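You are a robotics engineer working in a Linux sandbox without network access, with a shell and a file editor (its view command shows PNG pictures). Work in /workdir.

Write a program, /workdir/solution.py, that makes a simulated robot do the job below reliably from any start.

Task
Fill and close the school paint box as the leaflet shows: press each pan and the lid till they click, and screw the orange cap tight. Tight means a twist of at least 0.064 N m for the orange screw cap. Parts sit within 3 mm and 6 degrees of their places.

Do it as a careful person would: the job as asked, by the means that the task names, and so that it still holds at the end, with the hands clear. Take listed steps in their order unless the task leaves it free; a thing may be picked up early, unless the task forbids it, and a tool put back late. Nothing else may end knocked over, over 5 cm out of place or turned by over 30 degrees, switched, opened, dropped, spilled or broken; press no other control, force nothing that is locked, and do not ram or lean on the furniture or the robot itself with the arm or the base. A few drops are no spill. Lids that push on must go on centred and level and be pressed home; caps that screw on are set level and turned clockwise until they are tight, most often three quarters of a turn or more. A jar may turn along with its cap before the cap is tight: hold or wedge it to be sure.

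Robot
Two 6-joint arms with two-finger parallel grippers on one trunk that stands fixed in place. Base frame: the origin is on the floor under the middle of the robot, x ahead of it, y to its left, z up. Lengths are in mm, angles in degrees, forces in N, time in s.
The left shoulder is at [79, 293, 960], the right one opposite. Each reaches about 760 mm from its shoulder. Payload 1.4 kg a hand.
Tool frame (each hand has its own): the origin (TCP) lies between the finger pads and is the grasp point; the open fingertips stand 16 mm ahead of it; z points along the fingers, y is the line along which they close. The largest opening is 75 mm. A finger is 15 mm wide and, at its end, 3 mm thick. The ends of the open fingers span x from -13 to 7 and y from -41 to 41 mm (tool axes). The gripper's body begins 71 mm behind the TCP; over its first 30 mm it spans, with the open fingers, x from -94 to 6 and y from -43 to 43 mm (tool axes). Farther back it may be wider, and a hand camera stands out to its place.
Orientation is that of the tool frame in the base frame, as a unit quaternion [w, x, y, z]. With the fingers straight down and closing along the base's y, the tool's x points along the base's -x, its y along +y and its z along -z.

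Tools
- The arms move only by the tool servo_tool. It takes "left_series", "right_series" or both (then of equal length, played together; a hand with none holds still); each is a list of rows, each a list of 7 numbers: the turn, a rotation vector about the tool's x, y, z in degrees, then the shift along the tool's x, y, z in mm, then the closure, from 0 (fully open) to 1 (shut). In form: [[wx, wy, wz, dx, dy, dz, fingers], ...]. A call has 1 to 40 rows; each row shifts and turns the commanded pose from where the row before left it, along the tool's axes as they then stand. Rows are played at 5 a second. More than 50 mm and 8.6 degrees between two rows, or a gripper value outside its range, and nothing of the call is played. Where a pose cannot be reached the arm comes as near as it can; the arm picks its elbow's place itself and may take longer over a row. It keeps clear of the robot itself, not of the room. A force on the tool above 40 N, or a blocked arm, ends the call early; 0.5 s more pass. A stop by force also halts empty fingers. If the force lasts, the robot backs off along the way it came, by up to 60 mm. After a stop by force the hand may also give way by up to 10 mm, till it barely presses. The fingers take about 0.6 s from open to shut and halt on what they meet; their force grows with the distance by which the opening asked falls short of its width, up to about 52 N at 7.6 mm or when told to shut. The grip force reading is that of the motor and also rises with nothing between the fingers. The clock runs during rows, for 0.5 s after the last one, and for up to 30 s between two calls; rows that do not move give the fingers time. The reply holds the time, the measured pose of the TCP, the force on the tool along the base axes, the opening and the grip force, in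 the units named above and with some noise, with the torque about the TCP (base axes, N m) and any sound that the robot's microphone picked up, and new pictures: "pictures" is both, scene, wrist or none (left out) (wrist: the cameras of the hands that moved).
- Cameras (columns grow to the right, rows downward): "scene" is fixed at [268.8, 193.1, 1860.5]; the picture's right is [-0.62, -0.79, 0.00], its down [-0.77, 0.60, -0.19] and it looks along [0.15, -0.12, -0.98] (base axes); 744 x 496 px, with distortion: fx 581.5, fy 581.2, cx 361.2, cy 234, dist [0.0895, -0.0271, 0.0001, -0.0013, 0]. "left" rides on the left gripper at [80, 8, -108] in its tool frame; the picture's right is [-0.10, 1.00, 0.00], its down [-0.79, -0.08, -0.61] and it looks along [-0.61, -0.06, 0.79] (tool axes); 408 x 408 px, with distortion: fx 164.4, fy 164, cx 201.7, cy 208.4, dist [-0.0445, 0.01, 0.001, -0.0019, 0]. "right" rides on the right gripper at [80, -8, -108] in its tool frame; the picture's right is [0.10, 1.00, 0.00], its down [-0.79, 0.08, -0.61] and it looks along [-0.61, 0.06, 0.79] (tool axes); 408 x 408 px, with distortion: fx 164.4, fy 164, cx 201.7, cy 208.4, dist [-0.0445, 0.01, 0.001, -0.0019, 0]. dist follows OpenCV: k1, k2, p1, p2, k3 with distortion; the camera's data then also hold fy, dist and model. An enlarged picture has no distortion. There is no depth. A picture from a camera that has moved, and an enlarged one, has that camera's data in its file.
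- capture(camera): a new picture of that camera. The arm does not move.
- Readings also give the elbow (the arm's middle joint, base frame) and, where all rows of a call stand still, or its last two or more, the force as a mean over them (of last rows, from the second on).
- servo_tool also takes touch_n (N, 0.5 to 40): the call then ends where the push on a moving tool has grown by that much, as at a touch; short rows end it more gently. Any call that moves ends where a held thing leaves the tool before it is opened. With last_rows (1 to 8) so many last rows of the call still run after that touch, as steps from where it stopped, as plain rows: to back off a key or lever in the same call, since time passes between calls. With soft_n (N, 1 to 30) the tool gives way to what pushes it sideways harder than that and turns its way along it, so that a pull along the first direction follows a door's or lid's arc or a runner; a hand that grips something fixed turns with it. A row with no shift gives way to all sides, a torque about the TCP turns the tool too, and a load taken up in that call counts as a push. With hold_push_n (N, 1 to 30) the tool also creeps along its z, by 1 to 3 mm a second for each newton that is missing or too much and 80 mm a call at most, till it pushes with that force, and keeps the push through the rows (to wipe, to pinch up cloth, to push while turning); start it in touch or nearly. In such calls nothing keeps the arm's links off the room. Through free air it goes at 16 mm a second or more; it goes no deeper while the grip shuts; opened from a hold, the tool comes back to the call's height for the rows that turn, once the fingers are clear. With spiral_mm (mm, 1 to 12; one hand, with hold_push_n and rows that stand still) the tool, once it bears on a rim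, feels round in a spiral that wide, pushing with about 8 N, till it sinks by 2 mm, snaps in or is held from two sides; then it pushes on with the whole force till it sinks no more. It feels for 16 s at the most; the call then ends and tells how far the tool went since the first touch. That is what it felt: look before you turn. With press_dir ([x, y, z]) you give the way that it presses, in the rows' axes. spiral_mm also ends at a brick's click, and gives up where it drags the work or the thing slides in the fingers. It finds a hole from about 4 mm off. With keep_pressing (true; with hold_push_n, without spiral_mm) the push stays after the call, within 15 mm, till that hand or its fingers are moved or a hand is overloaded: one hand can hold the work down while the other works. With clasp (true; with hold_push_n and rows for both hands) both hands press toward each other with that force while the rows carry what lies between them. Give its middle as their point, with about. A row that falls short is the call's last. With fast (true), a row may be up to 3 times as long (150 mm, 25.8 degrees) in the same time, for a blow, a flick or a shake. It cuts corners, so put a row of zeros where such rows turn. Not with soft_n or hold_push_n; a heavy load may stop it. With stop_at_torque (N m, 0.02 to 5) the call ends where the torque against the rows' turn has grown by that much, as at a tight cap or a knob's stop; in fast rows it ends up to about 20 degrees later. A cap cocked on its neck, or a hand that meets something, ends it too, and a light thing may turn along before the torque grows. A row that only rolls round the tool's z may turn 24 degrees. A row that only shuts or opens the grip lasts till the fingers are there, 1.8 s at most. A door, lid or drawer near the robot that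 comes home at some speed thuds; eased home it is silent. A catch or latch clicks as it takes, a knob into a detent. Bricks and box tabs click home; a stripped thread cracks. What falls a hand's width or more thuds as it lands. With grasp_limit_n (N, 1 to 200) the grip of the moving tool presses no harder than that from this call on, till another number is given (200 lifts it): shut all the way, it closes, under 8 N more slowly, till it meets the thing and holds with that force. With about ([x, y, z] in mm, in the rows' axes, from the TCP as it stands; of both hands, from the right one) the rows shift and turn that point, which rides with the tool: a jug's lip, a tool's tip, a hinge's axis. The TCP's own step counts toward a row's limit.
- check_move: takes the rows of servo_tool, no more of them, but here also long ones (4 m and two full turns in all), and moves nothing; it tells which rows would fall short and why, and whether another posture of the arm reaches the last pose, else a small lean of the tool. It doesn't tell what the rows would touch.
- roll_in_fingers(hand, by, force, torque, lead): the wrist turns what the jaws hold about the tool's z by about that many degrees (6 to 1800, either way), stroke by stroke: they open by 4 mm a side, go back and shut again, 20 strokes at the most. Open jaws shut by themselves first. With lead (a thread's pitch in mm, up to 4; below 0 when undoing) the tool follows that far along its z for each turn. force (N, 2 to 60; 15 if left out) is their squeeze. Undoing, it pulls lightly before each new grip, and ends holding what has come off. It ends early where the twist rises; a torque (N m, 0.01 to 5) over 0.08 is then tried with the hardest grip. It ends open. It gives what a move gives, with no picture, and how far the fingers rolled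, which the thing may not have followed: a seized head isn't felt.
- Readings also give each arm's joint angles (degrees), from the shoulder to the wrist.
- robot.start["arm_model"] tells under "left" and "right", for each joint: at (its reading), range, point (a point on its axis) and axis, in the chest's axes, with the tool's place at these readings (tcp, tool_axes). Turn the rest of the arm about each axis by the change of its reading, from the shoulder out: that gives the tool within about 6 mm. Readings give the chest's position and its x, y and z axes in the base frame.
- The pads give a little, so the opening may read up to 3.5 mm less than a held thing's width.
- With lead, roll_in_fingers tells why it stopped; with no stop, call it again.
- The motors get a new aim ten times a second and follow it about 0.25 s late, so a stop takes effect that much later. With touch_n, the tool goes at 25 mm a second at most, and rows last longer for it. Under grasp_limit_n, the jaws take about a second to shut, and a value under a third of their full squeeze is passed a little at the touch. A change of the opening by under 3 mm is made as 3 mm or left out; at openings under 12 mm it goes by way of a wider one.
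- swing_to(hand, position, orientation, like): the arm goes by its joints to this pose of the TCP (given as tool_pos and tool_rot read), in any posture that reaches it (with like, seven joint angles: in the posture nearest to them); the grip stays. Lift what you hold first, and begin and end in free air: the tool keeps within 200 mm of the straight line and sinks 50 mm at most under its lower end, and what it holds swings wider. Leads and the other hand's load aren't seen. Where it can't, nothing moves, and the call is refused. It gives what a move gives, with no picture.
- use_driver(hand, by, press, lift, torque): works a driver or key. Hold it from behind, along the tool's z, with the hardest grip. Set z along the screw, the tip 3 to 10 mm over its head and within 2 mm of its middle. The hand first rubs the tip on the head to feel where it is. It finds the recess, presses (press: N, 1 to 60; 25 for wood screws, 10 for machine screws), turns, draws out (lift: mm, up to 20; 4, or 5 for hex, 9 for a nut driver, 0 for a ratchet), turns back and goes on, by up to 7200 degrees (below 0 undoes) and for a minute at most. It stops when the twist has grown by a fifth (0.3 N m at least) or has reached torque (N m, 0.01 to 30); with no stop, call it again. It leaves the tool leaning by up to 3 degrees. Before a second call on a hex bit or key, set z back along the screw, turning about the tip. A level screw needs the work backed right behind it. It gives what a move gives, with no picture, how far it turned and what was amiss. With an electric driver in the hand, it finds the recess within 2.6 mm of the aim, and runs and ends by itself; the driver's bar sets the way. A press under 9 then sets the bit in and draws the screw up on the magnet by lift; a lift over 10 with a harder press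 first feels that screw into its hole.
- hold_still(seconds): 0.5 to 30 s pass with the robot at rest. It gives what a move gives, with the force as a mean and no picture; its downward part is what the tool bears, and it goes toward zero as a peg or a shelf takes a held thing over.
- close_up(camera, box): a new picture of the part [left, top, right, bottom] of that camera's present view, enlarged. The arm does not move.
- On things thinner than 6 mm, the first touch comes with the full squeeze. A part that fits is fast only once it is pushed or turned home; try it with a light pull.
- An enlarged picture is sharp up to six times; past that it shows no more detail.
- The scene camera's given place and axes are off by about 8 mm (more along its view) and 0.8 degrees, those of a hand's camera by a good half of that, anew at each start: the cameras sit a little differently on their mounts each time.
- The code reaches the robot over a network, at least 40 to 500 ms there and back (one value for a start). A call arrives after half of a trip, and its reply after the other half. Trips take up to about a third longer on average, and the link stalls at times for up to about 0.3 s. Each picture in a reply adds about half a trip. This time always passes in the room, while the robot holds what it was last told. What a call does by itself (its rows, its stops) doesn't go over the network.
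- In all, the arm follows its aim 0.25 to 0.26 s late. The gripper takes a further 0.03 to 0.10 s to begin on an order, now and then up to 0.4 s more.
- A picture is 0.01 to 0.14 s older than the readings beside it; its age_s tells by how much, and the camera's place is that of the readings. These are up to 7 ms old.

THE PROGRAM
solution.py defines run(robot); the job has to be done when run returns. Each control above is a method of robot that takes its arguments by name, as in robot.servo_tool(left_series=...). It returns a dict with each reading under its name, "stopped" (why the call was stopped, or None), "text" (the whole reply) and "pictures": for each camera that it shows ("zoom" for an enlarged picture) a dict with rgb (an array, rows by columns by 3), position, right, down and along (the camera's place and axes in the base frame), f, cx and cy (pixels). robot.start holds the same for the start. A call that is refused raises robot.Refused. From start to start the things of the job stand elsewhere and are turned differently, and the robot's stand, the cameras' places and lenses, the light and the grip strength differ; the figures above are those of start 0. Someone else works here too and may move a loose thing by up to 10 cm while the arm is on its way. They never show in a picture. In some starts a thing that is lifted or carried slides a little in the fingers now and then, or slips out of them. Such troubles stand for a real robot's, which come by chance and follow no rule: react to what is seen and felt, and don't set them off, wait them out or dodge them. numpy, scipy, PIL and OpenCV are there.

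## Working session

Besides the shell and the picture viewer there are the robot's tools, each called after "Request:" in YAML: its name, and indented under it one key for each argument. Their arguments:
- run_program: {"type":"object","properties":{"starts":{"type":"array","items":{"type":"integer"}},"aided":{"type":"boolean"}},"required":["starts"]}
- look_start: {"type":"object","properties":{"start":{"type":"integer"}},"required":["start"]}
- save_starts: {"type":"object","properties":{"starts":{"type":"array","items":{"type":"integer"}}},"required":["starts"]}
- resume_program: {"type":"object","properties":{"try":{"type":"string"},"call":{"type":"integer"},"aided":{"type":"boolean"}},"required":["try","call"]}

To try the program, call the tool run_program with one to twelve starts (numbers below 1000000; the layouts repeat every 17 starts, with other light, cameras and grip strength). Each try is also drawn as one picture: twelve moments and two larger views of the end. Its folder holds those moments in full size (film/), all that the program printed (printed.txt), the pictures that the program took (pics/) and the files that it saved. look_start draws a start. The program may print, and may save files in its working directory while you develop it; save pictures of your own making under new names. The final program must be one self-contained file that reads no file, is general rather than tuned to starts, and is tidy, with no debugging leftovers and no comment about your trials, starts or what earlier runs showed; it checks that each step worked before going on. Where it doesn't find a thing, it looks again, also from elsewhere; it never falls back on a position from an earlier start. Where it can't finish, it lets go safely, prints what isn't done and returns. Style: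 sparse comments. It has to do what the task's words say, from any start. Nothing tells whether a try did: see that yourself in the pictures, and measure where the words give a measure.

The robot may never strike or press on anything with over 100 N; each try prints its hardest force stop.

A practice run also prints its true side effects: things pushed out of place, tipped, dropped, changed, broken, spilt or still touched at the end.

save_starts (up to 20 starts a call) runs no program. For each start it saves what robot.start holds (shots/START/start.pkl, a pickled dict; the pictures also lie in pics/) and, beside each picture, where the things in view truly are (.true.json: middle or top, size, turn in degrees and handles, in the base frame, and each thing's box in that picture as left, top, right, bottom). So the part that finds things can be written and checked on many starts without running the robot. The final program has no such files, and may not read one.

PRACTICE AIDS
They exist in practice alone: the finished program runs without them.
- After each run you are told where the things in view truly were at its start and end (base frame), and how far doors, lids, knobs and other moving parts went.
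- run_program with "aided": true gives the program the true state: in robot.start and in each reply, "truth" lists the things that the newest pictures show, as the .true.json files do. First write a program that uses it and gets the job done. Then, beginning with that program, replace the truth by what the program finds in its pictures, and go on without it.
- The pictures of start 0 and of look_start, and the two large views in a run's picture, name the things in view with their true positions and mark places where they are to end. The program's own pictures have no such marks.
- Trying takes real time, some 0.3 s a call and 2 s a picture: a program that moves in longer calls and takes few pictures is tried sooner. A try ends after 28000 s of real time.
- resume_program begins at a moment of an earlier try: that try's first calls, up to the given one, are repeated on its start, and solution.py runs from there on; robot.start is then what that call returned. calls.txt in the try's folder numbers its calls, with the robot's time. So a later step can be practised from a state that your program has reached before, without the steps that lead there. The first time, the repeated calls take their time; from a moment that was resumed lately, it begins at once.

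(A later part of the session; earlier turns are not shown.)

View /workdir/pics/a.png

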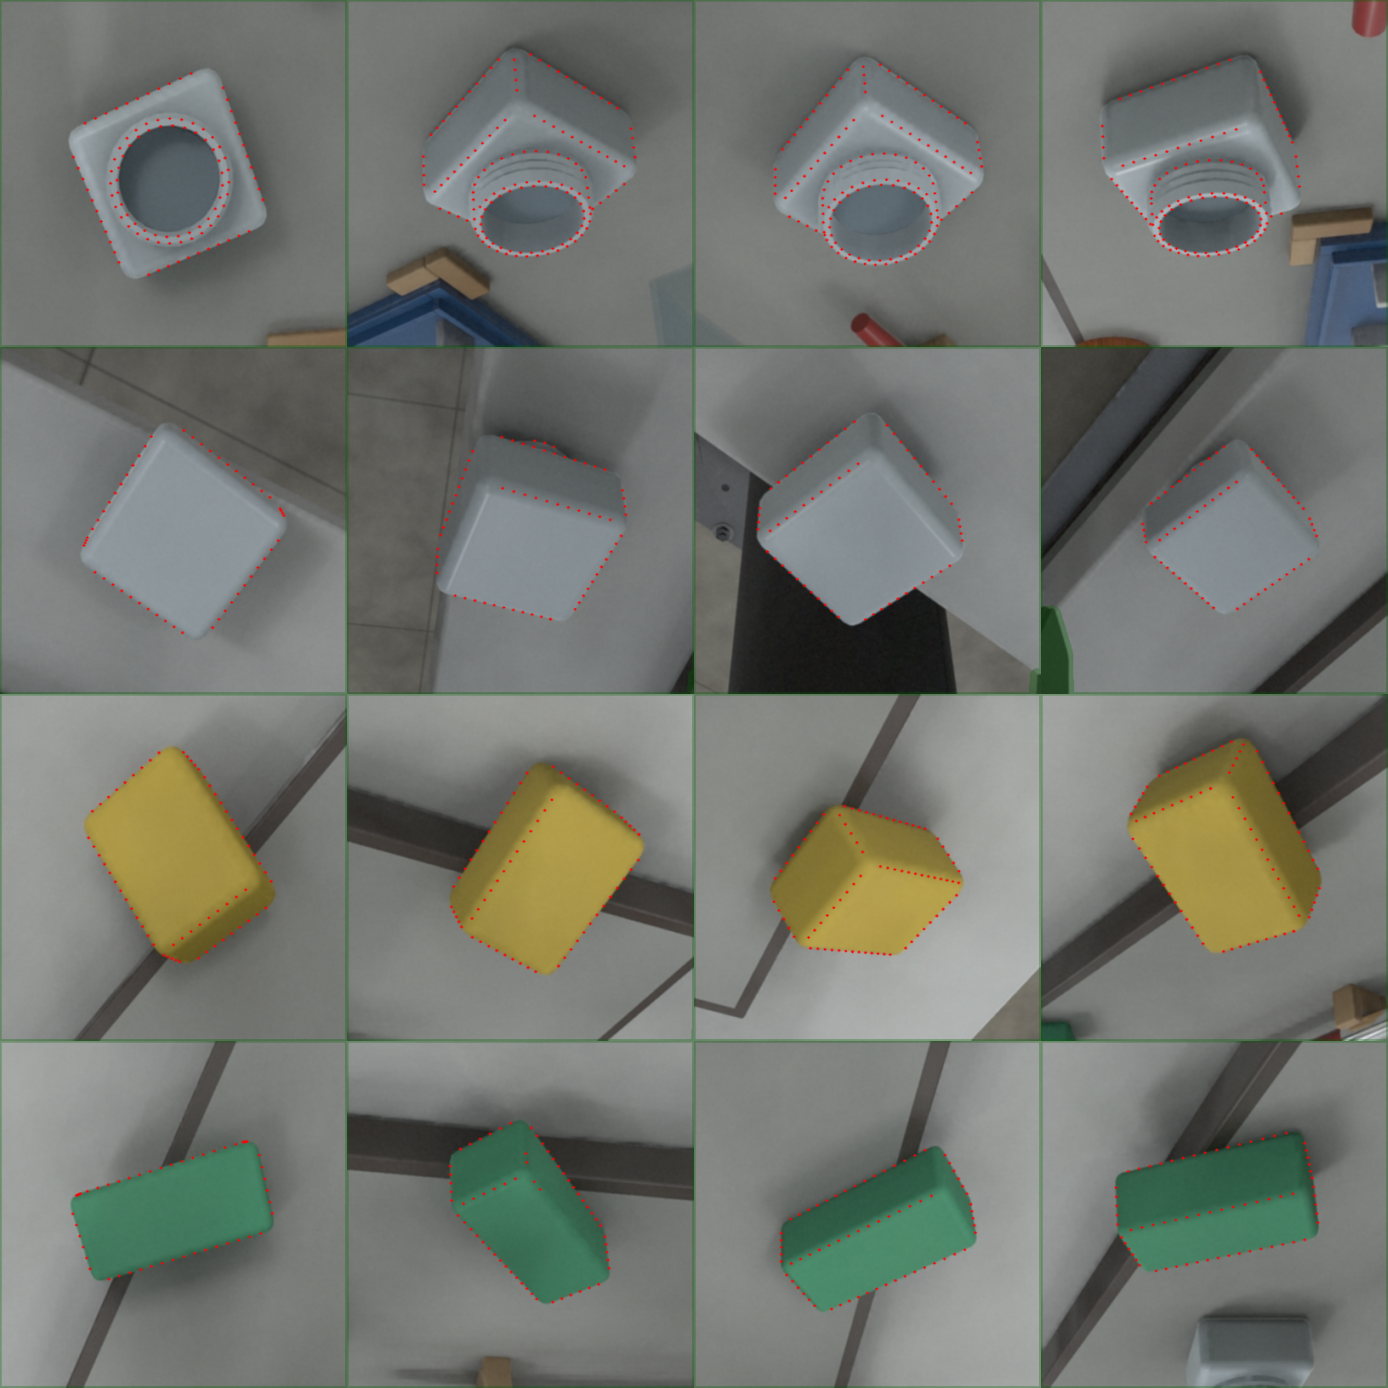

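```bash
cd /workdir && ls -la . src dev && wc -l src/* dev/* && cat src/00_head.py src/10_geom.py src/15_calib.py
```

```text
.:
total 68
drwxr-xr-x  8 agent agent  4096 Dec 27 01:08 .
drwxr-xr-x 22 root  root   4096 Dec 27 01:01 ..
drwxr-xr-x  2 agent agent  4096 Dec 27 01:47 dev
drwxr-xr-x  2 agent agent  4096 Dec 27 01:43 pics
drwxr-xr-x 15 agent agent  4096 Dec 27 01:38 runs
drwxr-xr-x 19 agent agent  4096 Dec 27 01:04 shots
-rw-r--r--  1 agent agent 35497 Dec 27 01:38 solution.py
drwxr-xr-x  2 agent agent  4096 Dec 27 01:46 src
drwxr-xr-x  3 agent agent  4096 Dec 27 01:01 start0

dev:
total 184
drwxr-xr-x 2 agent agent  4096 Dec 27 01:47 .
drwxr-xr-x 8 agent agent  4096 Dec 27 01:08 ..
-rw-r--r-- 1 agent agent 44236 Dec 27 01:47 _all.py
-rw-r--r-- 1 agent agent  6835 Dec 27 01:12 ba.py
-rw-r--r-- 1 agent agent  1948 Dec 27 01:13 ba2.py
-rw-r--r-- 1 agent agent  3092 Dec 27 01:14 base.py
-rw-r--r-- 1 agent agent   253 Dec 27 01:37 build.py
-rw-r--r-- 1 agent agent  1943 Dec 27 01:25 c1.py
-rw-r--r-- 1 agent agent   427 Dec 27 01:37 c10.py
-rw-r--r-- 1 agent agent  2404 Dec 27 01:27 c2.py
-rw-r--r-- 1 agent agent  1162 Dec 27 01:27 c3.py
-rw-r--r-- 1 agent agent  1573 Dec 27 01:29 c4.py
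-rw-r--r-- 1 agent agent  2173 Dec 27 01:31 c5.py
-rw-r--r-- 1 agent agent  1531 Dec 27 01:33 c6.py
-rw-r--r-- 1 agent agent   694 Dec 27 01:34 c7.py
-rw-r--r-- 1 agent agent  1809 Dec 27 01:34 c8.py
-rw-r--r-- 1 agent agent   743 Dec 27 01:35 c9.py
-rw-r--r-- 1 agent agent  2716 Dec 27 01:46 d1.py
-rw-r--r-- 1 agent agent  1137 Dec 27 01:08 e2.py
-rw-r--r-- 1 agent agent  1056 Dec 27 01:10 e3.py
-rw-r--r-- 1 agent agent   925 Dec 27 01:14 e4.py
-rw-r--r-- 1 agent agent  2310 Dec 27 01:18 e5.py
-rw-r--r-- 1 agent agent   379 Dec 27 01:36 k1.py
-rw-r--r-- 1 agent agent   997 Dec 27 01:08 kin.py
-rw-r--r-- 1 agent agent   826 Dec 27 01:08 kin0.py
-rw-r--r-- 1 agent agent  1475 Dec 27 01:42 lib.py
-rw-r--r-- 1 agent agent   728 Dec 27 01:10 mont.py
-rw-r--r-- 1 agent agent   780 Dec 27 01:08 reach.py
-rw-r--r-- 1 agent agent  1747 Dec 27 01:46 s1.py
-rw-r--r-- 1 agent agent   999 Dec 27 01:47 s2.py
-rw-r--r-- 1 agent agent  1093 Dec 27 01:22 t1.py
-rw-r--r-- 1 agent agent   229 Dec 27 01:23 v1.py
-rw-r--r-- 1 agent agent   238 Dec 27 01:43 v2.py
-rw-r--r-- 1 agent agent  1037 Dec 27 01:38 x1.py
-rw-r--r-- 1 agent agent  1604 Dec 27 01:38 xbase.py

src:
total 72
drwxr-xr-x 2 agent agent 4096 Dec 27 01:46 .
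drwxr-xr-x 8 agent agent 4096 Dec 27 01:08 ..
-rw-r--r-- 1 agent agent  495 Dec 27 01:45 00_head.py
-rw-r--r-- 1 agent agent 4426 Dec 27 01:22 10_geom.py
-rw-r--r-- 1 agent agent 3720 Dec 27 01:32 15_calib.py
-rw-r--r-- 1 agent agent 8546 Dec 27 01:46 20_view.py
-rw-r--r-- 1 agent agent 2155 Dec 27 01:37 25_hand.py
-rw-r--r-- 1 agent agent 2902 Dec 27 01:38 30_box.py
-rw-r--r-- 1 agent agent 1689 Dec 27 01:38 35_terrain.py
-rw-r--r-- 1 agent agent 6824 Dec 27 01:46 40_shapes.py
-rw-r--r-- 1 agent agent 3968 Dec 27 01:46 45_search.py
-rw-r--r-- 1 agent agent 9511 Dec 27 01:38 50_arm.py
    18 src/00_head.py
   123 src/10_geom.py
    83 src/15_calib.py
   168 src/20_view.py
    40 src/25_hand.py
    57 src/30_box.py
    40 src/35_terrain.py
   143 src/40_shapes.py
    72 src/45_search.py
   179 src/50_arm.py
   923 dev/_all.py
   129 dev/ba.py
    37 dev/ba2.py
    49 dev/base.py
     4 dev/build.py
    33 dev/c1.py
     8 dev/c10.py
    35 dev/c2.py
    23 dev/c3.py
    26 dev/c4.py
    36 dev/c5.py
    27 dev/c6.py
    14 dev/c7.py
    30 dev/c8.py
    14 dev/c9.py
    43 dev/d1.py
    20 dev/e2.py
    20 dev/e3.py
    20 dev/e4.py
    46 dev/e5.py
     7 dev/k1.py
    24 dev/kin.py
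    19 dev/kin0.py
    25 dev/lib.py
    14 dev/mont.py
    18 dev/reach.py
    25 dev/s1.py
    14 dev/s2.py
    20 dev/t1.py
     6 dev/v1.py
     6 dev/v2.py
    18 dev/x1.py
    27 dev/xbase.py
  2683 total
"""Fill and close the school paint box.

All work is done in the box's frame: the origin lies under the middle of the box on the
board, x points away from the robot, y to its left. Poses are 4 x 4 matrices, in mm.
"""
import copy
import itertools

import cv2
import numpy as np
from scipy import ndimage
from scipy.optimize import linear_sum_assignment
from scipy.spatial.transform import Rotation

X, Y, Z = np.eye(3)
DEG = np.pi / 180
HANDS = ("left", "right")
SIDE = {"left": 1, "right": -1}


# ---------------------------------------------------------------- geometry

def unit(v):
    v = np.asarray(v, float)
    return v / np.maximum(np.linalg.norm(v, axis=-1, keepdims=True), 1e-12)


def pose(rot=None, pos=(0, 0, 0)):
    rot, pos = np.eye(3) if rot is None else np.asarray(rot), np.asarray(pos, float)
    out = np.zeros(np.broadcast_shapes(rot.shape[:-2], pos.shape[:-1]) + (4, 4))
    out[..., :3, :3], out[..., :3, 3], out[..., 3, 3] = rot, pos, 1
    return out


def rot(axis, angle):
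    """Rotation matrices about one axis, by angles in radians."""
    k = np.cross(np.eye(3), unit(axis))
    a = np.asarray(angle, float)[..., None, None]
    return np.eye(3) + np.sin(a) * k + (1 - np.cos(a)) * (k @ k)


def exp(vec):
    return cv2.Rodrigues(np.asarray(vec, float))[0]


def log(mat):
    return Rotation.from_matrix(mat[..., :3, :3]).as_rotvec()


def inv(t):
    r = np.swapaxes(t[..., :3, :3], -1, -2)
    return pose(r, -(r @ t[..., :3, 3:])[..., 0])


def apply(t, pts):
    return np.asarray(pts, float) @ np.swapaxes(t[..., :3, :3], -1, -2) + t[..., None, :3, 3]


def moved(t, step):
    """The pose shifted by step[:3] and turned about its own origin by step[3:], in outer axes."""
    step = np.r_[step, np.zeros(6 - len(step))]
    return pose(exp(step[3:]) @ t[:3, :3], t[:3, 3] + step[:3])


def gap(a, b):
    """The step that moves pose a to pose b."""
    turn = b[..., :3, :3] @ np.swapaxes(a[..., :3, :3], -1, -2)
    return np.concatenate([b[..., :3, 3] - a[..., :3, 3], log(turn)], -1)


def norm(v):
    return np.linalg.norm(v, axis=-1)


def sigmas(mm, degrees):
    return np.r_[np.broadcast_to(mm, 3), np.broadcast_to(degrees, 3) * DEG]


def corners(lo, hi):
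    return np.array(list(itertools.product(*zip(lo, hi))), float)


# ---------------------------------------------------------------- arm kinematics

DOWN = np.diag([-1.0, 1.0, -1.0])
UPPER_ARM, FOREARM, ELBOW_BEND, WRIST = 264.0, np.hypot(245, 60), np.arctan2(60, 245), 74.0
TOOL_OFFSET = np.array([44.0, 0, 166.3])


def arm_root(hand):
    return np.array([60.0, 300.0 * SIDE[hand], 960.0])


def facing(yaw, tilt):
    """Fingers down, then leaned forward by tilt and turned by yaw (degrees)."""
    return rot(Z, np.multiply(yaw, DEG)) @ rot(Y, np.multiply(tilt, -DEG)) @ DOWN


def chain(hand, q):
    """Tool pose in the base frame, with each joint's axis and a point on it."""
    q = np.moveaxis(np.asarray(q, float), -1, 0)
    spin = rot(Z, q[0])
    out, across = spin[..., 0], spin[..., 1]

    def link(length, from_up):
        return length * (np.sin(from_up)[..., None] * out + np.cos(from_up)[..., None] * Z)

    shoulder = arm_root(hand) + 20 * out
    elbow = shoulder + link(UPPER_ARM, q[1])
    wrist = elbow + link(FOREARM, q[1] + q[2] - ELBOW_BEND)
    centre = wrist + link(WRIST, q[1] + q[2] + q[3])
    pitched = spin @ rot(Y, q[1] + q[2] + q[3] - np.pi)
    turn = pitched @ rot(X, q[4]) @ DOWN @ rot(Z, q[5])
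    axes = np.stack([Z + 0 * out, across, across, across, pitched[..., 0], turn[..., 2]], -2)
    points = np.stack([shoulder - 20 * out, shoulder, elbow, wrist, centre, centre], -2)
    return pose(turn, centre + turn @ TOOL_OFFSET), axes, points


def jacobian(hand, q):
    tool, axes, points = chain(hand, q)
    lever = np.cross(axes, tool[..., None, :3, 3] - points)
    return np.swapaxes(np.concatenate([lever, axes], -1), -1, -2)


def joints(hand, tool):
    """Joint angles for tool poses in the base frame, and how far the arm is stretched."""
    turn = tool[..., :3, :3]
    w = tool[..., :3, 3] - turn @ TOOL_OFFSET - arm_root(hand)
    spin = np.arctan2(w[..., 1], w[..., 0])
    local = rot(Z, -spin) @ turn
    pitch = np.arctan2(local[..., 0, 2], -local[..., 2, 2])
    sway = np.arcsin(np.clip(local[..., 1, 2], -1, 1))
    ahead = np.cos(pitch)[..., None] * local[..., 0, :] + np.sin(pitch)[..., None] * local[..., 2, :]
    roll = np.arctan2(ahead[..., 1], -ahead[..., 0])
    r = np.hypot(w[..., 0], w[..., 1]) - 20 - WRIST * np.sin(pitch)
    h = w[..., 2] + WRIST * np.cos(pitch)
    stretch = np.hypot(r, h)
    bend = np.arccos(np.clip((stretch ** 2 - UPPER_ARM ** 2 - FOREARM ** 2) / (2 * UPPER_ARM * FOREARM), -1, 1))
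    lift = np.arctan2(r, h) - np.arctan2(FOREARM * np.sin(bend), UPPER_ARM + FOREARM * np.cos(bend))
    elbow = bend + ELBOW_BEND
    return np.stack([spin, lift, elbow, np.pi - lift - elbow - pitch, sway, roll], -1), stretch


# ---------------------------------------------------------------- self-calibration

class Calibration:
    """Where an arm's tool and camera truly are in the box's frame, learnt from what the camera sees.

    The unknowns are the box's pose, the joints' offsets, their sag and the camera's seat.
    """

    SPREAD = np.r_[sigmas((30, 30, 15), (0.1, 0.1, 2)), np.multiply((0.4, 0.5, 0.5, 3, 3, 3), DEG),
                   np.multiply((0, 0.05, 0.05, 0.1, 0.1, 0), DEG / 100) + 1e-9, sigmas(4, 0.6)]
    DROOP = np.multiply((0, -0.75, 0.5, 0, 0, 0), DEG)
    SAG = np.multiply((0, 0.17, -0.1, 0.52, 0.61, 0), DEG / 100)
    PLAY = sigmas(0.5, 0.1)

    def __init__(self, hand, box, seat):
        self.hand, self.box, self.seat = hand, box, seat
        self.values, self.spread = np.zeros(24), np.diag(self.SPREAD ** 2)
        self.sightings, self.seat_info = [], np.zeros((6, 6))
        self.seat_sum = np.zeros(6)

    def slack(self, q, values):
        tool, axes, points = chain(self.hand, q)
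        weight = apply(tool, [[-40.0, 0, -100]])
        lever = (np.cross(weight - points, -Z) * axes).sum(-1)
        return self.DROOP + values[6:12] + (self.SAG + values[12:18]) * lever

    def tool(self, q, values=None):
        values = self.values if values is None else values
        return inv(moved(self.box, values[:6])) @ chain(self.hand, q + self.slack(q, values))[0]

    def mount(self, values=None):
        return moved(self.seat, (self.values if values is None else values)[18:])

    def camera(self, q, values=None):
        return self.tool(q, values) @ self.mount(values)

    def joints(self, tool):
        """The joint readings at which the tool truly has this pose, and the arm's stretch."""
        q, stretch = joints(self.hand, moved(self.box, self.values[:6]) @ tool)
        return q - self.slack(q, self.values), stretch

    def slopes(self, q):
        here = self.camera(q)
        return np.stack([gap(here, self.camera(q, self.values + 1e-5 * e)) / 1e-5 for e in np.eye(24)], -1)

    def doubt(self, q):
        """Covariance of the camera's pose at these joint readings."""
        slopes = self.slopes(q)
        return slopes @ self.spread @ slopes.T + np.diag(self.PLAY ** 2)

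    def add_camera(self, q, camera, info):
        self.sightings.append((q, camera, np.linalg.solve(np.eye(6) + info * self.PLAY ** 2, info)))
        self.solve()

    def add_mount(self, mount, info):
        self.seat_info = self.seat_info + info
        self.seat_sum = self.seat_sum + info @ gap(self.seat, mount)
        self.solve()

    def solve(self):
        for _ in range(2 if len(self.sightings) < 8 else 1):
            info, pull = np.diag(self.SPREAD ** -2.0), -self.values / self.SPREAD ** 2
            info[18:, 18:] += self.seat_info
            pull[18:] += self.seat_sum - self.seat_info @ self.values[18:]
            if self.sightings:
                q, seen, trust = map(np.array, zip(*self.sightings))
                slopes, miss = self.slopes(q), gap(self.camera(q), seen)
                if len(q) > 4:
                    trust = trust / (1 + np.einsum("ni,nij,nj->n", miss, trust, miss) / 30)[:, None, None]
                info += np.einsum("nia,nij,njb->ab", slopes, trust, slopes, optimize=True)
                pull += np.einsum("nia,nij,nj->a", slopes, trust, miss)
            scale = np.outer(self.SPREAD, self.SPREAD)
            self.spread = np.linalg.inv(info * scale) * scale
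            self.values = self.values + self.spread @ pull


def carry_over(frm, to):
    """Turns a small step of a rigid thing, given at one point, into its step at another point."""
    out = np.eye(6)
    out[:3, 3:] = np.cross(np.eye(3), to - frm).T
    return out
```

```bash
cd /workdir && cat src/20_view.py src/25_hand.py src/30_box.py src/35_terrain.py
```

```text
# ---------------------------------------------------------------- pictures and edge fitting

class View:
    """An undistorted picture, the pose of its camera and what is known to block the sight."""

    def __init__(self, pic, cam):
        self.rgb = cv2.GaussianBlur(pic["rgb"].astype(np.float32), (0, 0), 0.8)
        self.f, self.centre = pic["f"], np.array([pic["cx"], pic["cy"]]) - 0.5
        self.cam = cam
        self.clear = np.zeros(self.rgb.shape[:2], np.float32)
        self.clear[2:-2, 2:-2] = 1
        self.grain = max(0.4, 1.1 * float(np.median(abs(self.rgb[2::3, ::3] - self.rgb[:-2:3, ::3]))))

    def unblocked(self):
        twin = copy.copy(self)
        twin.clear = np.pad(np.ones_like(self.clear)[2:-2, 2:-2], 2)
        return twin

    @property
    def eye(self):
        return self.cam[:3, 3]

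    def pixels(self, pts):
        local = (np.asarray(pts, float) - self.eye) @ self.cam[:3, :3]
        depth = np.maximum(local[..., 2], 1.0)
        return local[..., :2] / depth[..., None] * self.f + self.centre, depth

    def rays(self, uv):
        flat = (np.asarray(uv, float) - self.centre) / self.f
        return unit(np.concatenate([flat, np.ones_like(flat[..., :1])], -1) @ self.cam[:3, :3].T)

    def on_plane(self, uv, height):
        rays = self.rays(uv)
        return self.eye + rays * (height - self.eye[2]) / rays[..., 2:]

    @staticmethod
    def sample(image, uv):
        grid = np.clip(uv, -9, 9999).astype(np.float32).reshape(len(uv), -1, 2)
        return cv2.remap(image, grid, None, cv2.INTER_LINEAR).reshape(uv.shape[:-1] + image.shape[2:])

    def block(self, pts, margin):
        """Marks the convex hull of the points as hiding what lies behind it."""
        uv, depth = self.pixels(pts)
        hull = cv2.convexHull(np.clip(uv, -5000, 5000).round().astype(np.int32))
        cv2.fillConvexPoly(self.clear, hull, 0)
        cv2.polylines(self.clear, [hull], True, 0, int(min(2 * margin * self.f / depth.mean(), 60)) + 1)

    def block_fingers(self, tool, opening, margin=1.0):
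        for finger in apply(tool, finger_sections(opening)):
            for a, b in zip(finger, finger[1:]):
                self.block(np.r_[a, b], margin)


class Edges:
    """Points on a model's edges, each with the edge's direction and the side that faces outward.

    sign is 1 where the inner side is the brighter one, -1 where it is darker, 0 where any step
    counts. blur is how far (mm) the step may lie from the point.
    """

    FIELDS = ("points", "along", "out", "sign", "blur")

    def __init__(self, points, along, out, sign=0, blur=0.12):
        self.points = np.asarray(points, float).reshape(-1, 3)
        self.along, self.out = (np.broadcast_to(v, self.points.shape) for v in (along, out))
        self.sign, self.blur = (np.broadcast_to(v, len(self.points)) for v in (sign, blur))

    def __len__(self):
        return len(self.points)

    def __getitem__(self, keep):
        return Edges(*(getattr(self, k)[keep] for k in self.FIELDS))

    def placed(self, t):
        return Edges(apply(t, self.points), self.along @ t[:3, :3].T, self.out @ t[:3, :3].T, self.sign, self.blur)

    @staticmethod
    def join(parts):
        return Edges(*(np.concatenate([getattr(p, k) for p in parts]) for k in Edges.FIELDS))

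    @staticmethod
    def line(a, b, out, sign=0, step=3.0):
        a, b = np.asarray(a, float), np.asarray(b, float)
        n = max(1, round(float(norm(b - a)) / step))
        return Edges(a + np.outer((np.arange(n) + 0.5) / n, b - a), unit(b - a), out, sign)

    @staticmethod
    def rectangle(centre, size, sign=0, step=3.0, trim=1.0):
        sides = [(s * d * size[i] / 2, e * (size[1 - i] / 2 - trim), s * d)
                 for i, (d, e) in enumerate(((X, Y), (Y, X))) for s in (-1, 1)]
        return Edges.join([Edges.line(centre + mid - half, centre + mid + half, out, sign, step)
                           for mid, half, out in sides])


def find_steps(view, edges, reach):
    """Looks across each edge for the best step in the picture, within reach (mm).

    Returns the edges in sight, their normals in the picture, the steps' pixels and their strength.
    """
    uv, depth = view.pixels(edges.points)
    keep = (view.sample(view.clear, uv) > 0.99) & (depth > 20) if len(edges) else np.zeros(0, bool)
    edges, uv, depth = edges[keep], uv[keep], depth[keep]
    if not len(edges):
        return edges, uv, uv, depth
    run = view.pixels(edges.points + 0.1 * edges.along)[0] - uv
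    normal = unit(run) @ [[0, 1], [-1, 0]]
    normal *= np.sign(((view.pixels(edges.points + 0.1 * edges.out)[0] - uv) * normal).sum(1))[:, None]
    pitch = np.maximum(reach * view.f / depth, 2.5) / 12
    spots = uv[:, None] + (pitch[:, None] * np.arange(-12, 13))[..., None] * normal[:, None]
    half = np.maximum(pitch, 1.0)[:, None, None] * normal[:, None]
    slope = sum(view.sample(view.rgb, spots + k * run[:, None] - half) -
                view.sample(view.rgb, spots + k * run[:, None] + half) for k in (-7, 0, 7)) / 3
    sign = edges.sign[:, None]
    strength = np.where(sign == 0, norm(slope) / 1.5, sign * slope.mean(-1))
    strength *= np.minimum(view.sample(view.clear, spots - 2 * half), view.sample(view.clear, spots + 2 * half)) > 0.99
    peak = (strength[:, 1:-1] >= strength[:, :-2]) & (strength[:, 1:-1] > strength[:, 2:])
    best = np.argmax(peak * strength[:, 1:-1] * np.exp(-np.linspace(-1, 1, 23) ** 2), 1) + 1
    rows = np.arange(len(best))
    a, b, c = (strength[rows, best + k] for k in (-1, 0, 1))
    offset = best - 12 + np.clip(0.5 * (c - a) / np.maximum(2 * b - a - c, 1e-6), -0.5, 0.5)
    return edges, normal, uv + (offset * pitch)[:, None] * normal, np.maximum(b, 0) * peak[rows, best - 1]


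class Fit:
    """A model's pose found from its edges in some views, held near a prior pose.

    model(view, pose) gives the edges in sight, in the model's own frame. Each view may be off
    sideways by about slack. info is the pictures' information matrix, support the number of edge
    points that were found where the pose puts them, and share their part of all points in sight.
    """

    def __init__(self, model, views, start, spread, reaches, prior=None, slack=1e-3, shifts=None):
        self.pose, self.shifts = start, np.zeros((len(views), 2)) if shifts is None else shifts
        prior = start if prior is None else prior
        hold = np.eye(6 + self.shifts.size) / slack ** 2
        hold[:6, :6] = np.diag(spread ** -2.0) if np.ndim(spread) == 1 else np.linalg.inv(spread)
        for reach in reaches:
            found = [find_steps(v, model(v, self.pose).placed(self.seen_by(v, k)), reach) for k, v in enumerate(views)]
            local = [apply(inv(self.seen_by(v, k)), found[k][0].points) for k, v in enumerate(views)]
            trust = np.concatenate([f[3] ** 2 / (f[3] ** 2 + (3.5 * v.grain) ** 2) for f, v in zip(found, views)])
            for tolerance in (0.6 * reach, 0.3 * reach):
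                parts = [self.linearise(v, k, local[k], found[k]) for k, v in enumerate(views)]
                miss, slopes, noise = (np.concatenate(x) for x in zip(*parts))
                weight = trust / (1 + (miss / np.maximum(tolerance, noise)) ** 2) ** 2 / noise ** 2 / 8
                info = slopes.T * weight @ slopes
                pull = slopes.T @ (weight * miss) + hold @ np.r_[gap(self.pose, prior), -self.shifts.ravel()]
                step = np.linalg.solve(info + hold, pull)
                self.pose, self.shifts = moved(self.pose, step[:6]), self.shifts + step[6:].reshape(-1, 2)
        self.info, self.spread = info[:6, :6], np.linalg.inv(info + hold)[:6, :6]
        self.support = float((trust / (1 + ((miss - slopes @ step) / (2 * noise)) ** 4)).sum())
        self.count = len(trust)
        self.share = self.support / max(self.count, 1)

    def seen_by(self, view, k):
        return pose(self.pose[:3, :3], self.pose[:3, 3] + view.cam[:3, :2] @ self.shifts[k])

    def linearise(self, view, k, local, found):
        edges, normal, target, _ = found
        place = self.seen_by(view, k)
        points = apply(place, local)
        uv, depth = view.pixels(points)
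        push = np.c_[normal, -((uv - view.centre) * normal).sum(1) / view.f] @ view.cam[:3, :3].T
        slopes = np.c_[push, np.cross(points - place[:3, 3], push), np.zeros((len(uv), self.shifts.size))]
        slopes[:, 6 + 2 * k:8 + 2 * k] = normal
        scale = depth / view.f
        return ((target - uv) * normal).sum(1) * scale, slopes, np.hypot(edges.blur, 0.5 * scale)


# ---------------------------------------------------------------- the gripper's shape

OPEN, TIP = 75.0, 16.0
# Cross-sections of a finger in tool axes: z, least x, greatest x, thickness.
FINGER = np.array([[16, -4.3, 5, 3.3], [9, -11.1, 5.5, 4.3], [2, -17.1, 6, 5.1], [-8, -23.8, 6.7, 6.3],
                   [-22, -32.2, 7.5, 9], [-35, -60, 8, 14], [-57, -96, 8, 21]])


def finger_sections(opening):
    """Corner points of both fingers: side, section, corner, xyz."""
    return np.array([[corners((x0, side * opening / 2, z), (x1, side * (opening / 2 + thick), z))[::2]
                      for z, x0, x1, thick in FINGER] for side in (-1, 1)])


def finger_outline(opening):
    """The open fingers' outline as their own camera sees it."""
    lines = []
    for side, finger in zip((-1, 1), finger_sections(opening)):
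        back, front = finger[:5, 0], finger[:4, 3]
        lines += [Edges.line(a, b, Z - X, -1, 2.5) for a, b in zip(back, back[1:])]
        lines += [Edges.line(a, b, side * Y, -1, 1.5) for a, b in zip(front, front[1:])]
        lines += [Edges.line(finger[0, 2], finger[0, 0], Z, -1, 1.8), Edges.line(finger[0, 2], finger[0, 3], Z, -1, 1)]
    return Edges.join(lines)


def hand_points(opening):
    """Points all over the side of the hand that comes near things: fingers, body, camera and wrist."""
    sections = finger_sections(opening)
    levels = np.r_[16:2:-3.5, 2:-22:-6, -22:-58:-11.6]
    shares = np.interp(-levels, -FINGER[:, 0], np.arange(len(FINGER)))
    low, part = np.minimum(shares.astype(int), len(FINGER) - 2), shares[:, None, None]
    rings = sections[:, low] * (1 - part + low[:, None, None]) + sections[:, low + 1] * (part - low[:, None, None])
    flanks = (rings[:, :, :2] + rings[:, :, 2:]) / 2
    body = list(itertools.product((-96, -70, -44, -18, 8), (-46, -28, -9, 9, 28, 46), (-66,)))
    body += list(itertools.product((-96, -44, 8), (-46, 46), (-105, -165)))
    camera = list(itertools.product((30, 55, 78, 101), (-20, -7, 7, 20), (-99,)))
    camera += list(itertools.product((101,), (-20, 0, 20), (-124,)))
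    return np.r_[rings.reshape(-1, 3), flanks.reshape(-1, 3), body, camera]


# ---------------------------------------------------------------- the box

PAN_ROWS, PAN_COLUMNS = (42.0, -14.0), 96.0 - 28 * np.arange(6)
PAN_SLOT = (33.0, 23.0)
FRAMES = {"well": ((39.0, -88.0, 13.1), (35.2, 35.2)),
          "dabber": ((-9.0, -88.0, 10.0), (28.0, 38.0)),
          "eraser": ((-51.0, -88.0, 9.0), (20.0, 42.0))}
BRUSH_LINE = -53.0
POSTS = [((BRUSH_LINE, y, 20.0), (16.0, 3.0)) for y in (107.5, -51.5)] + \
        [((BRUSH_LINE + side * 6.5, y, 19.0), (3.0, 6.0)) for y in (58.0, -2.0) for side in (-1, 1)]


def box_tops():
    """The top faces of the white frames, as (centre, size, 1 for a face or -1 for a hole in it)."""
    tops = [((x, 26.0, 10.0), (39.0, 173.0), 1) for x in PAN_ROWS]
    tops += [((x, y, 10.0), PAN_SLOT, -1) for x in PAN_ROWS for y in PAN_COLUMNS]
    for centre, size in FRAMES.values():
        tops += [(centre, np.add(size, 4), 1), (centre, size, -1)]
    return [(np.array(c), np.array(s), k) for c, s, k in tops + [(c, s, 1) for c, s in POSTS]]


BOX_EDGES = Edges.join([Edges.rectangle(c, s, k, 4.0, 0.5) for c, s, k in box_tops()])
BOX_HALF = np.array([75.0, 120.0])


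def grid(low, high, height, cell):
    xs, ys = np.meshgrid(np.arange(low[0], high[0], cell), np.arange(low[1], high[1], cell), indexing="ij")
    return np.stack([xs, ys, np.full(xs.shape, height)], -1)


def top_view(view, points):
    """The picture's colours at a grid of points, and where these are in sight."""
    uv, depth = view.pixels(points)
    return view.sample(view.rgb, uv), (view.sample(view.clear, uv) > 0.99) & (depth > 20)


def box_guesses(view, reach, cell):
    """Likely poses of the box within reach of where it is thought to be, by its blue and white pattern."""
    half = BOX_HALF + 15
    rgb, seen = top_view(view, grid(-half - reach, half + reach, 9, cell))
    if not seen.any():
        return []
    blue = np.clip((rgb[..., 2] - rgb[..., 0]) / (rgb[..., 2] + rgb[..., 0] + 8), 0, 0.5)
    blue = cv2.GaussianBlur(((blue - blue[seen].mean()) * seen).astype(np.float32), (0, 0), 1)
    guesses = []
    for yaw, scale in itertools.product(np.arange(-9, 10, 3) * DEG, (0.93, 1, 1.07)):
        spots = (grid(-half, half, 0, cell) @ rot(Z, yaw))[..., :2] / scale
        pattern = (abs(spots) < BOX_HALF).all(-1).astype(np.float32)
        for centre, size, kind in box_tops():
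            pattern[(abs(spots - centre[:2]) < size / 2 + kind).all(-1)] = kind < 0
        pattern = cv2.GaussianBlur(pattern, (0, 0), 2 / cell) - 0.6 * cv2.GaussianBlur(pattern, (0, 0), 12 / cell)
        match = cv2.matchTemplate(blue, (pattern - pattern.mean()) / pattern.std(), cv2.TM_CCORR)
        spot = np.r_[np.multiply(np.unravel_index(match.argmax(), match.shape), cell) - reach, 0]
        guesses.append((match.max(), pose(rot(Z, yaw), view.eye + (spot - view.eye) / scale)))
    return [guess for _, guess in sorted(guesses, key=lambda g: -g[0])[:5]]


# ---------------------------------------------------------------- what stands on the table

TABLE = -12.0
BOARD = np.array([[-155.0, -415.0], [125.0, 415.0]])


class Terrain:
    """The height of the table and of all that is on it, on a millimetre grid."""

    LOW, SIZE = np.array([-400, -750]), np.array([800, 1500])

    def __init__(self, height=None):
        self.height = np.full(self.SIZE, TABLE, np.float32) if height is None else height

    def copy(self):
        return Terrain(self.height.copy())

    def add(self, points):
        cells = (np.asarray(points)[:, :2] - self.LOW).round().astype(np.int32)
        low, high = np.clip(cells.min(0), 0, self.SIZE), np.clip(cells.max(0) + 1, 0, self.SIZE)
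        patch = self.height[low[0]:high[0], low[1]:high[1]]
        if patch.size:
            cover = cv2.fillConvexPoly(np.zeros(patch.shape, np.uint8), cv2.convexHull((cells - low)[:, ::-1].copy()), 1)
            np.maximum(patch, np.max(np.asarray(points)[:, 2]), out=patch, where=cover > 0)

    def widened(self, margin, steps=0, drop=0.0):
        """Everything grown sideways by margin, then by further steps of 2 mm that each lie lower by drop."""
        height = cv2.dilate(self.height, np.ones((2 * margin + 1,) * 2, np.uint8))
        for _ in range(steps):
            height = np.maximum(height, cv2.dilate(height, np.ones((5, 5), np.uint8)) - drop)
        return Terrain(height)

    def at(self, points):
        cells = np.clip((points[..., :2] - self.LOW + 0.5).astype(np.int32), 0, self.SIZE - 1)
        return self.height[cells[..., 0], cells[..., 1]]

    def clearance(self, points):
        return (points[..., 2] - self.at(points)).min(-1)
```

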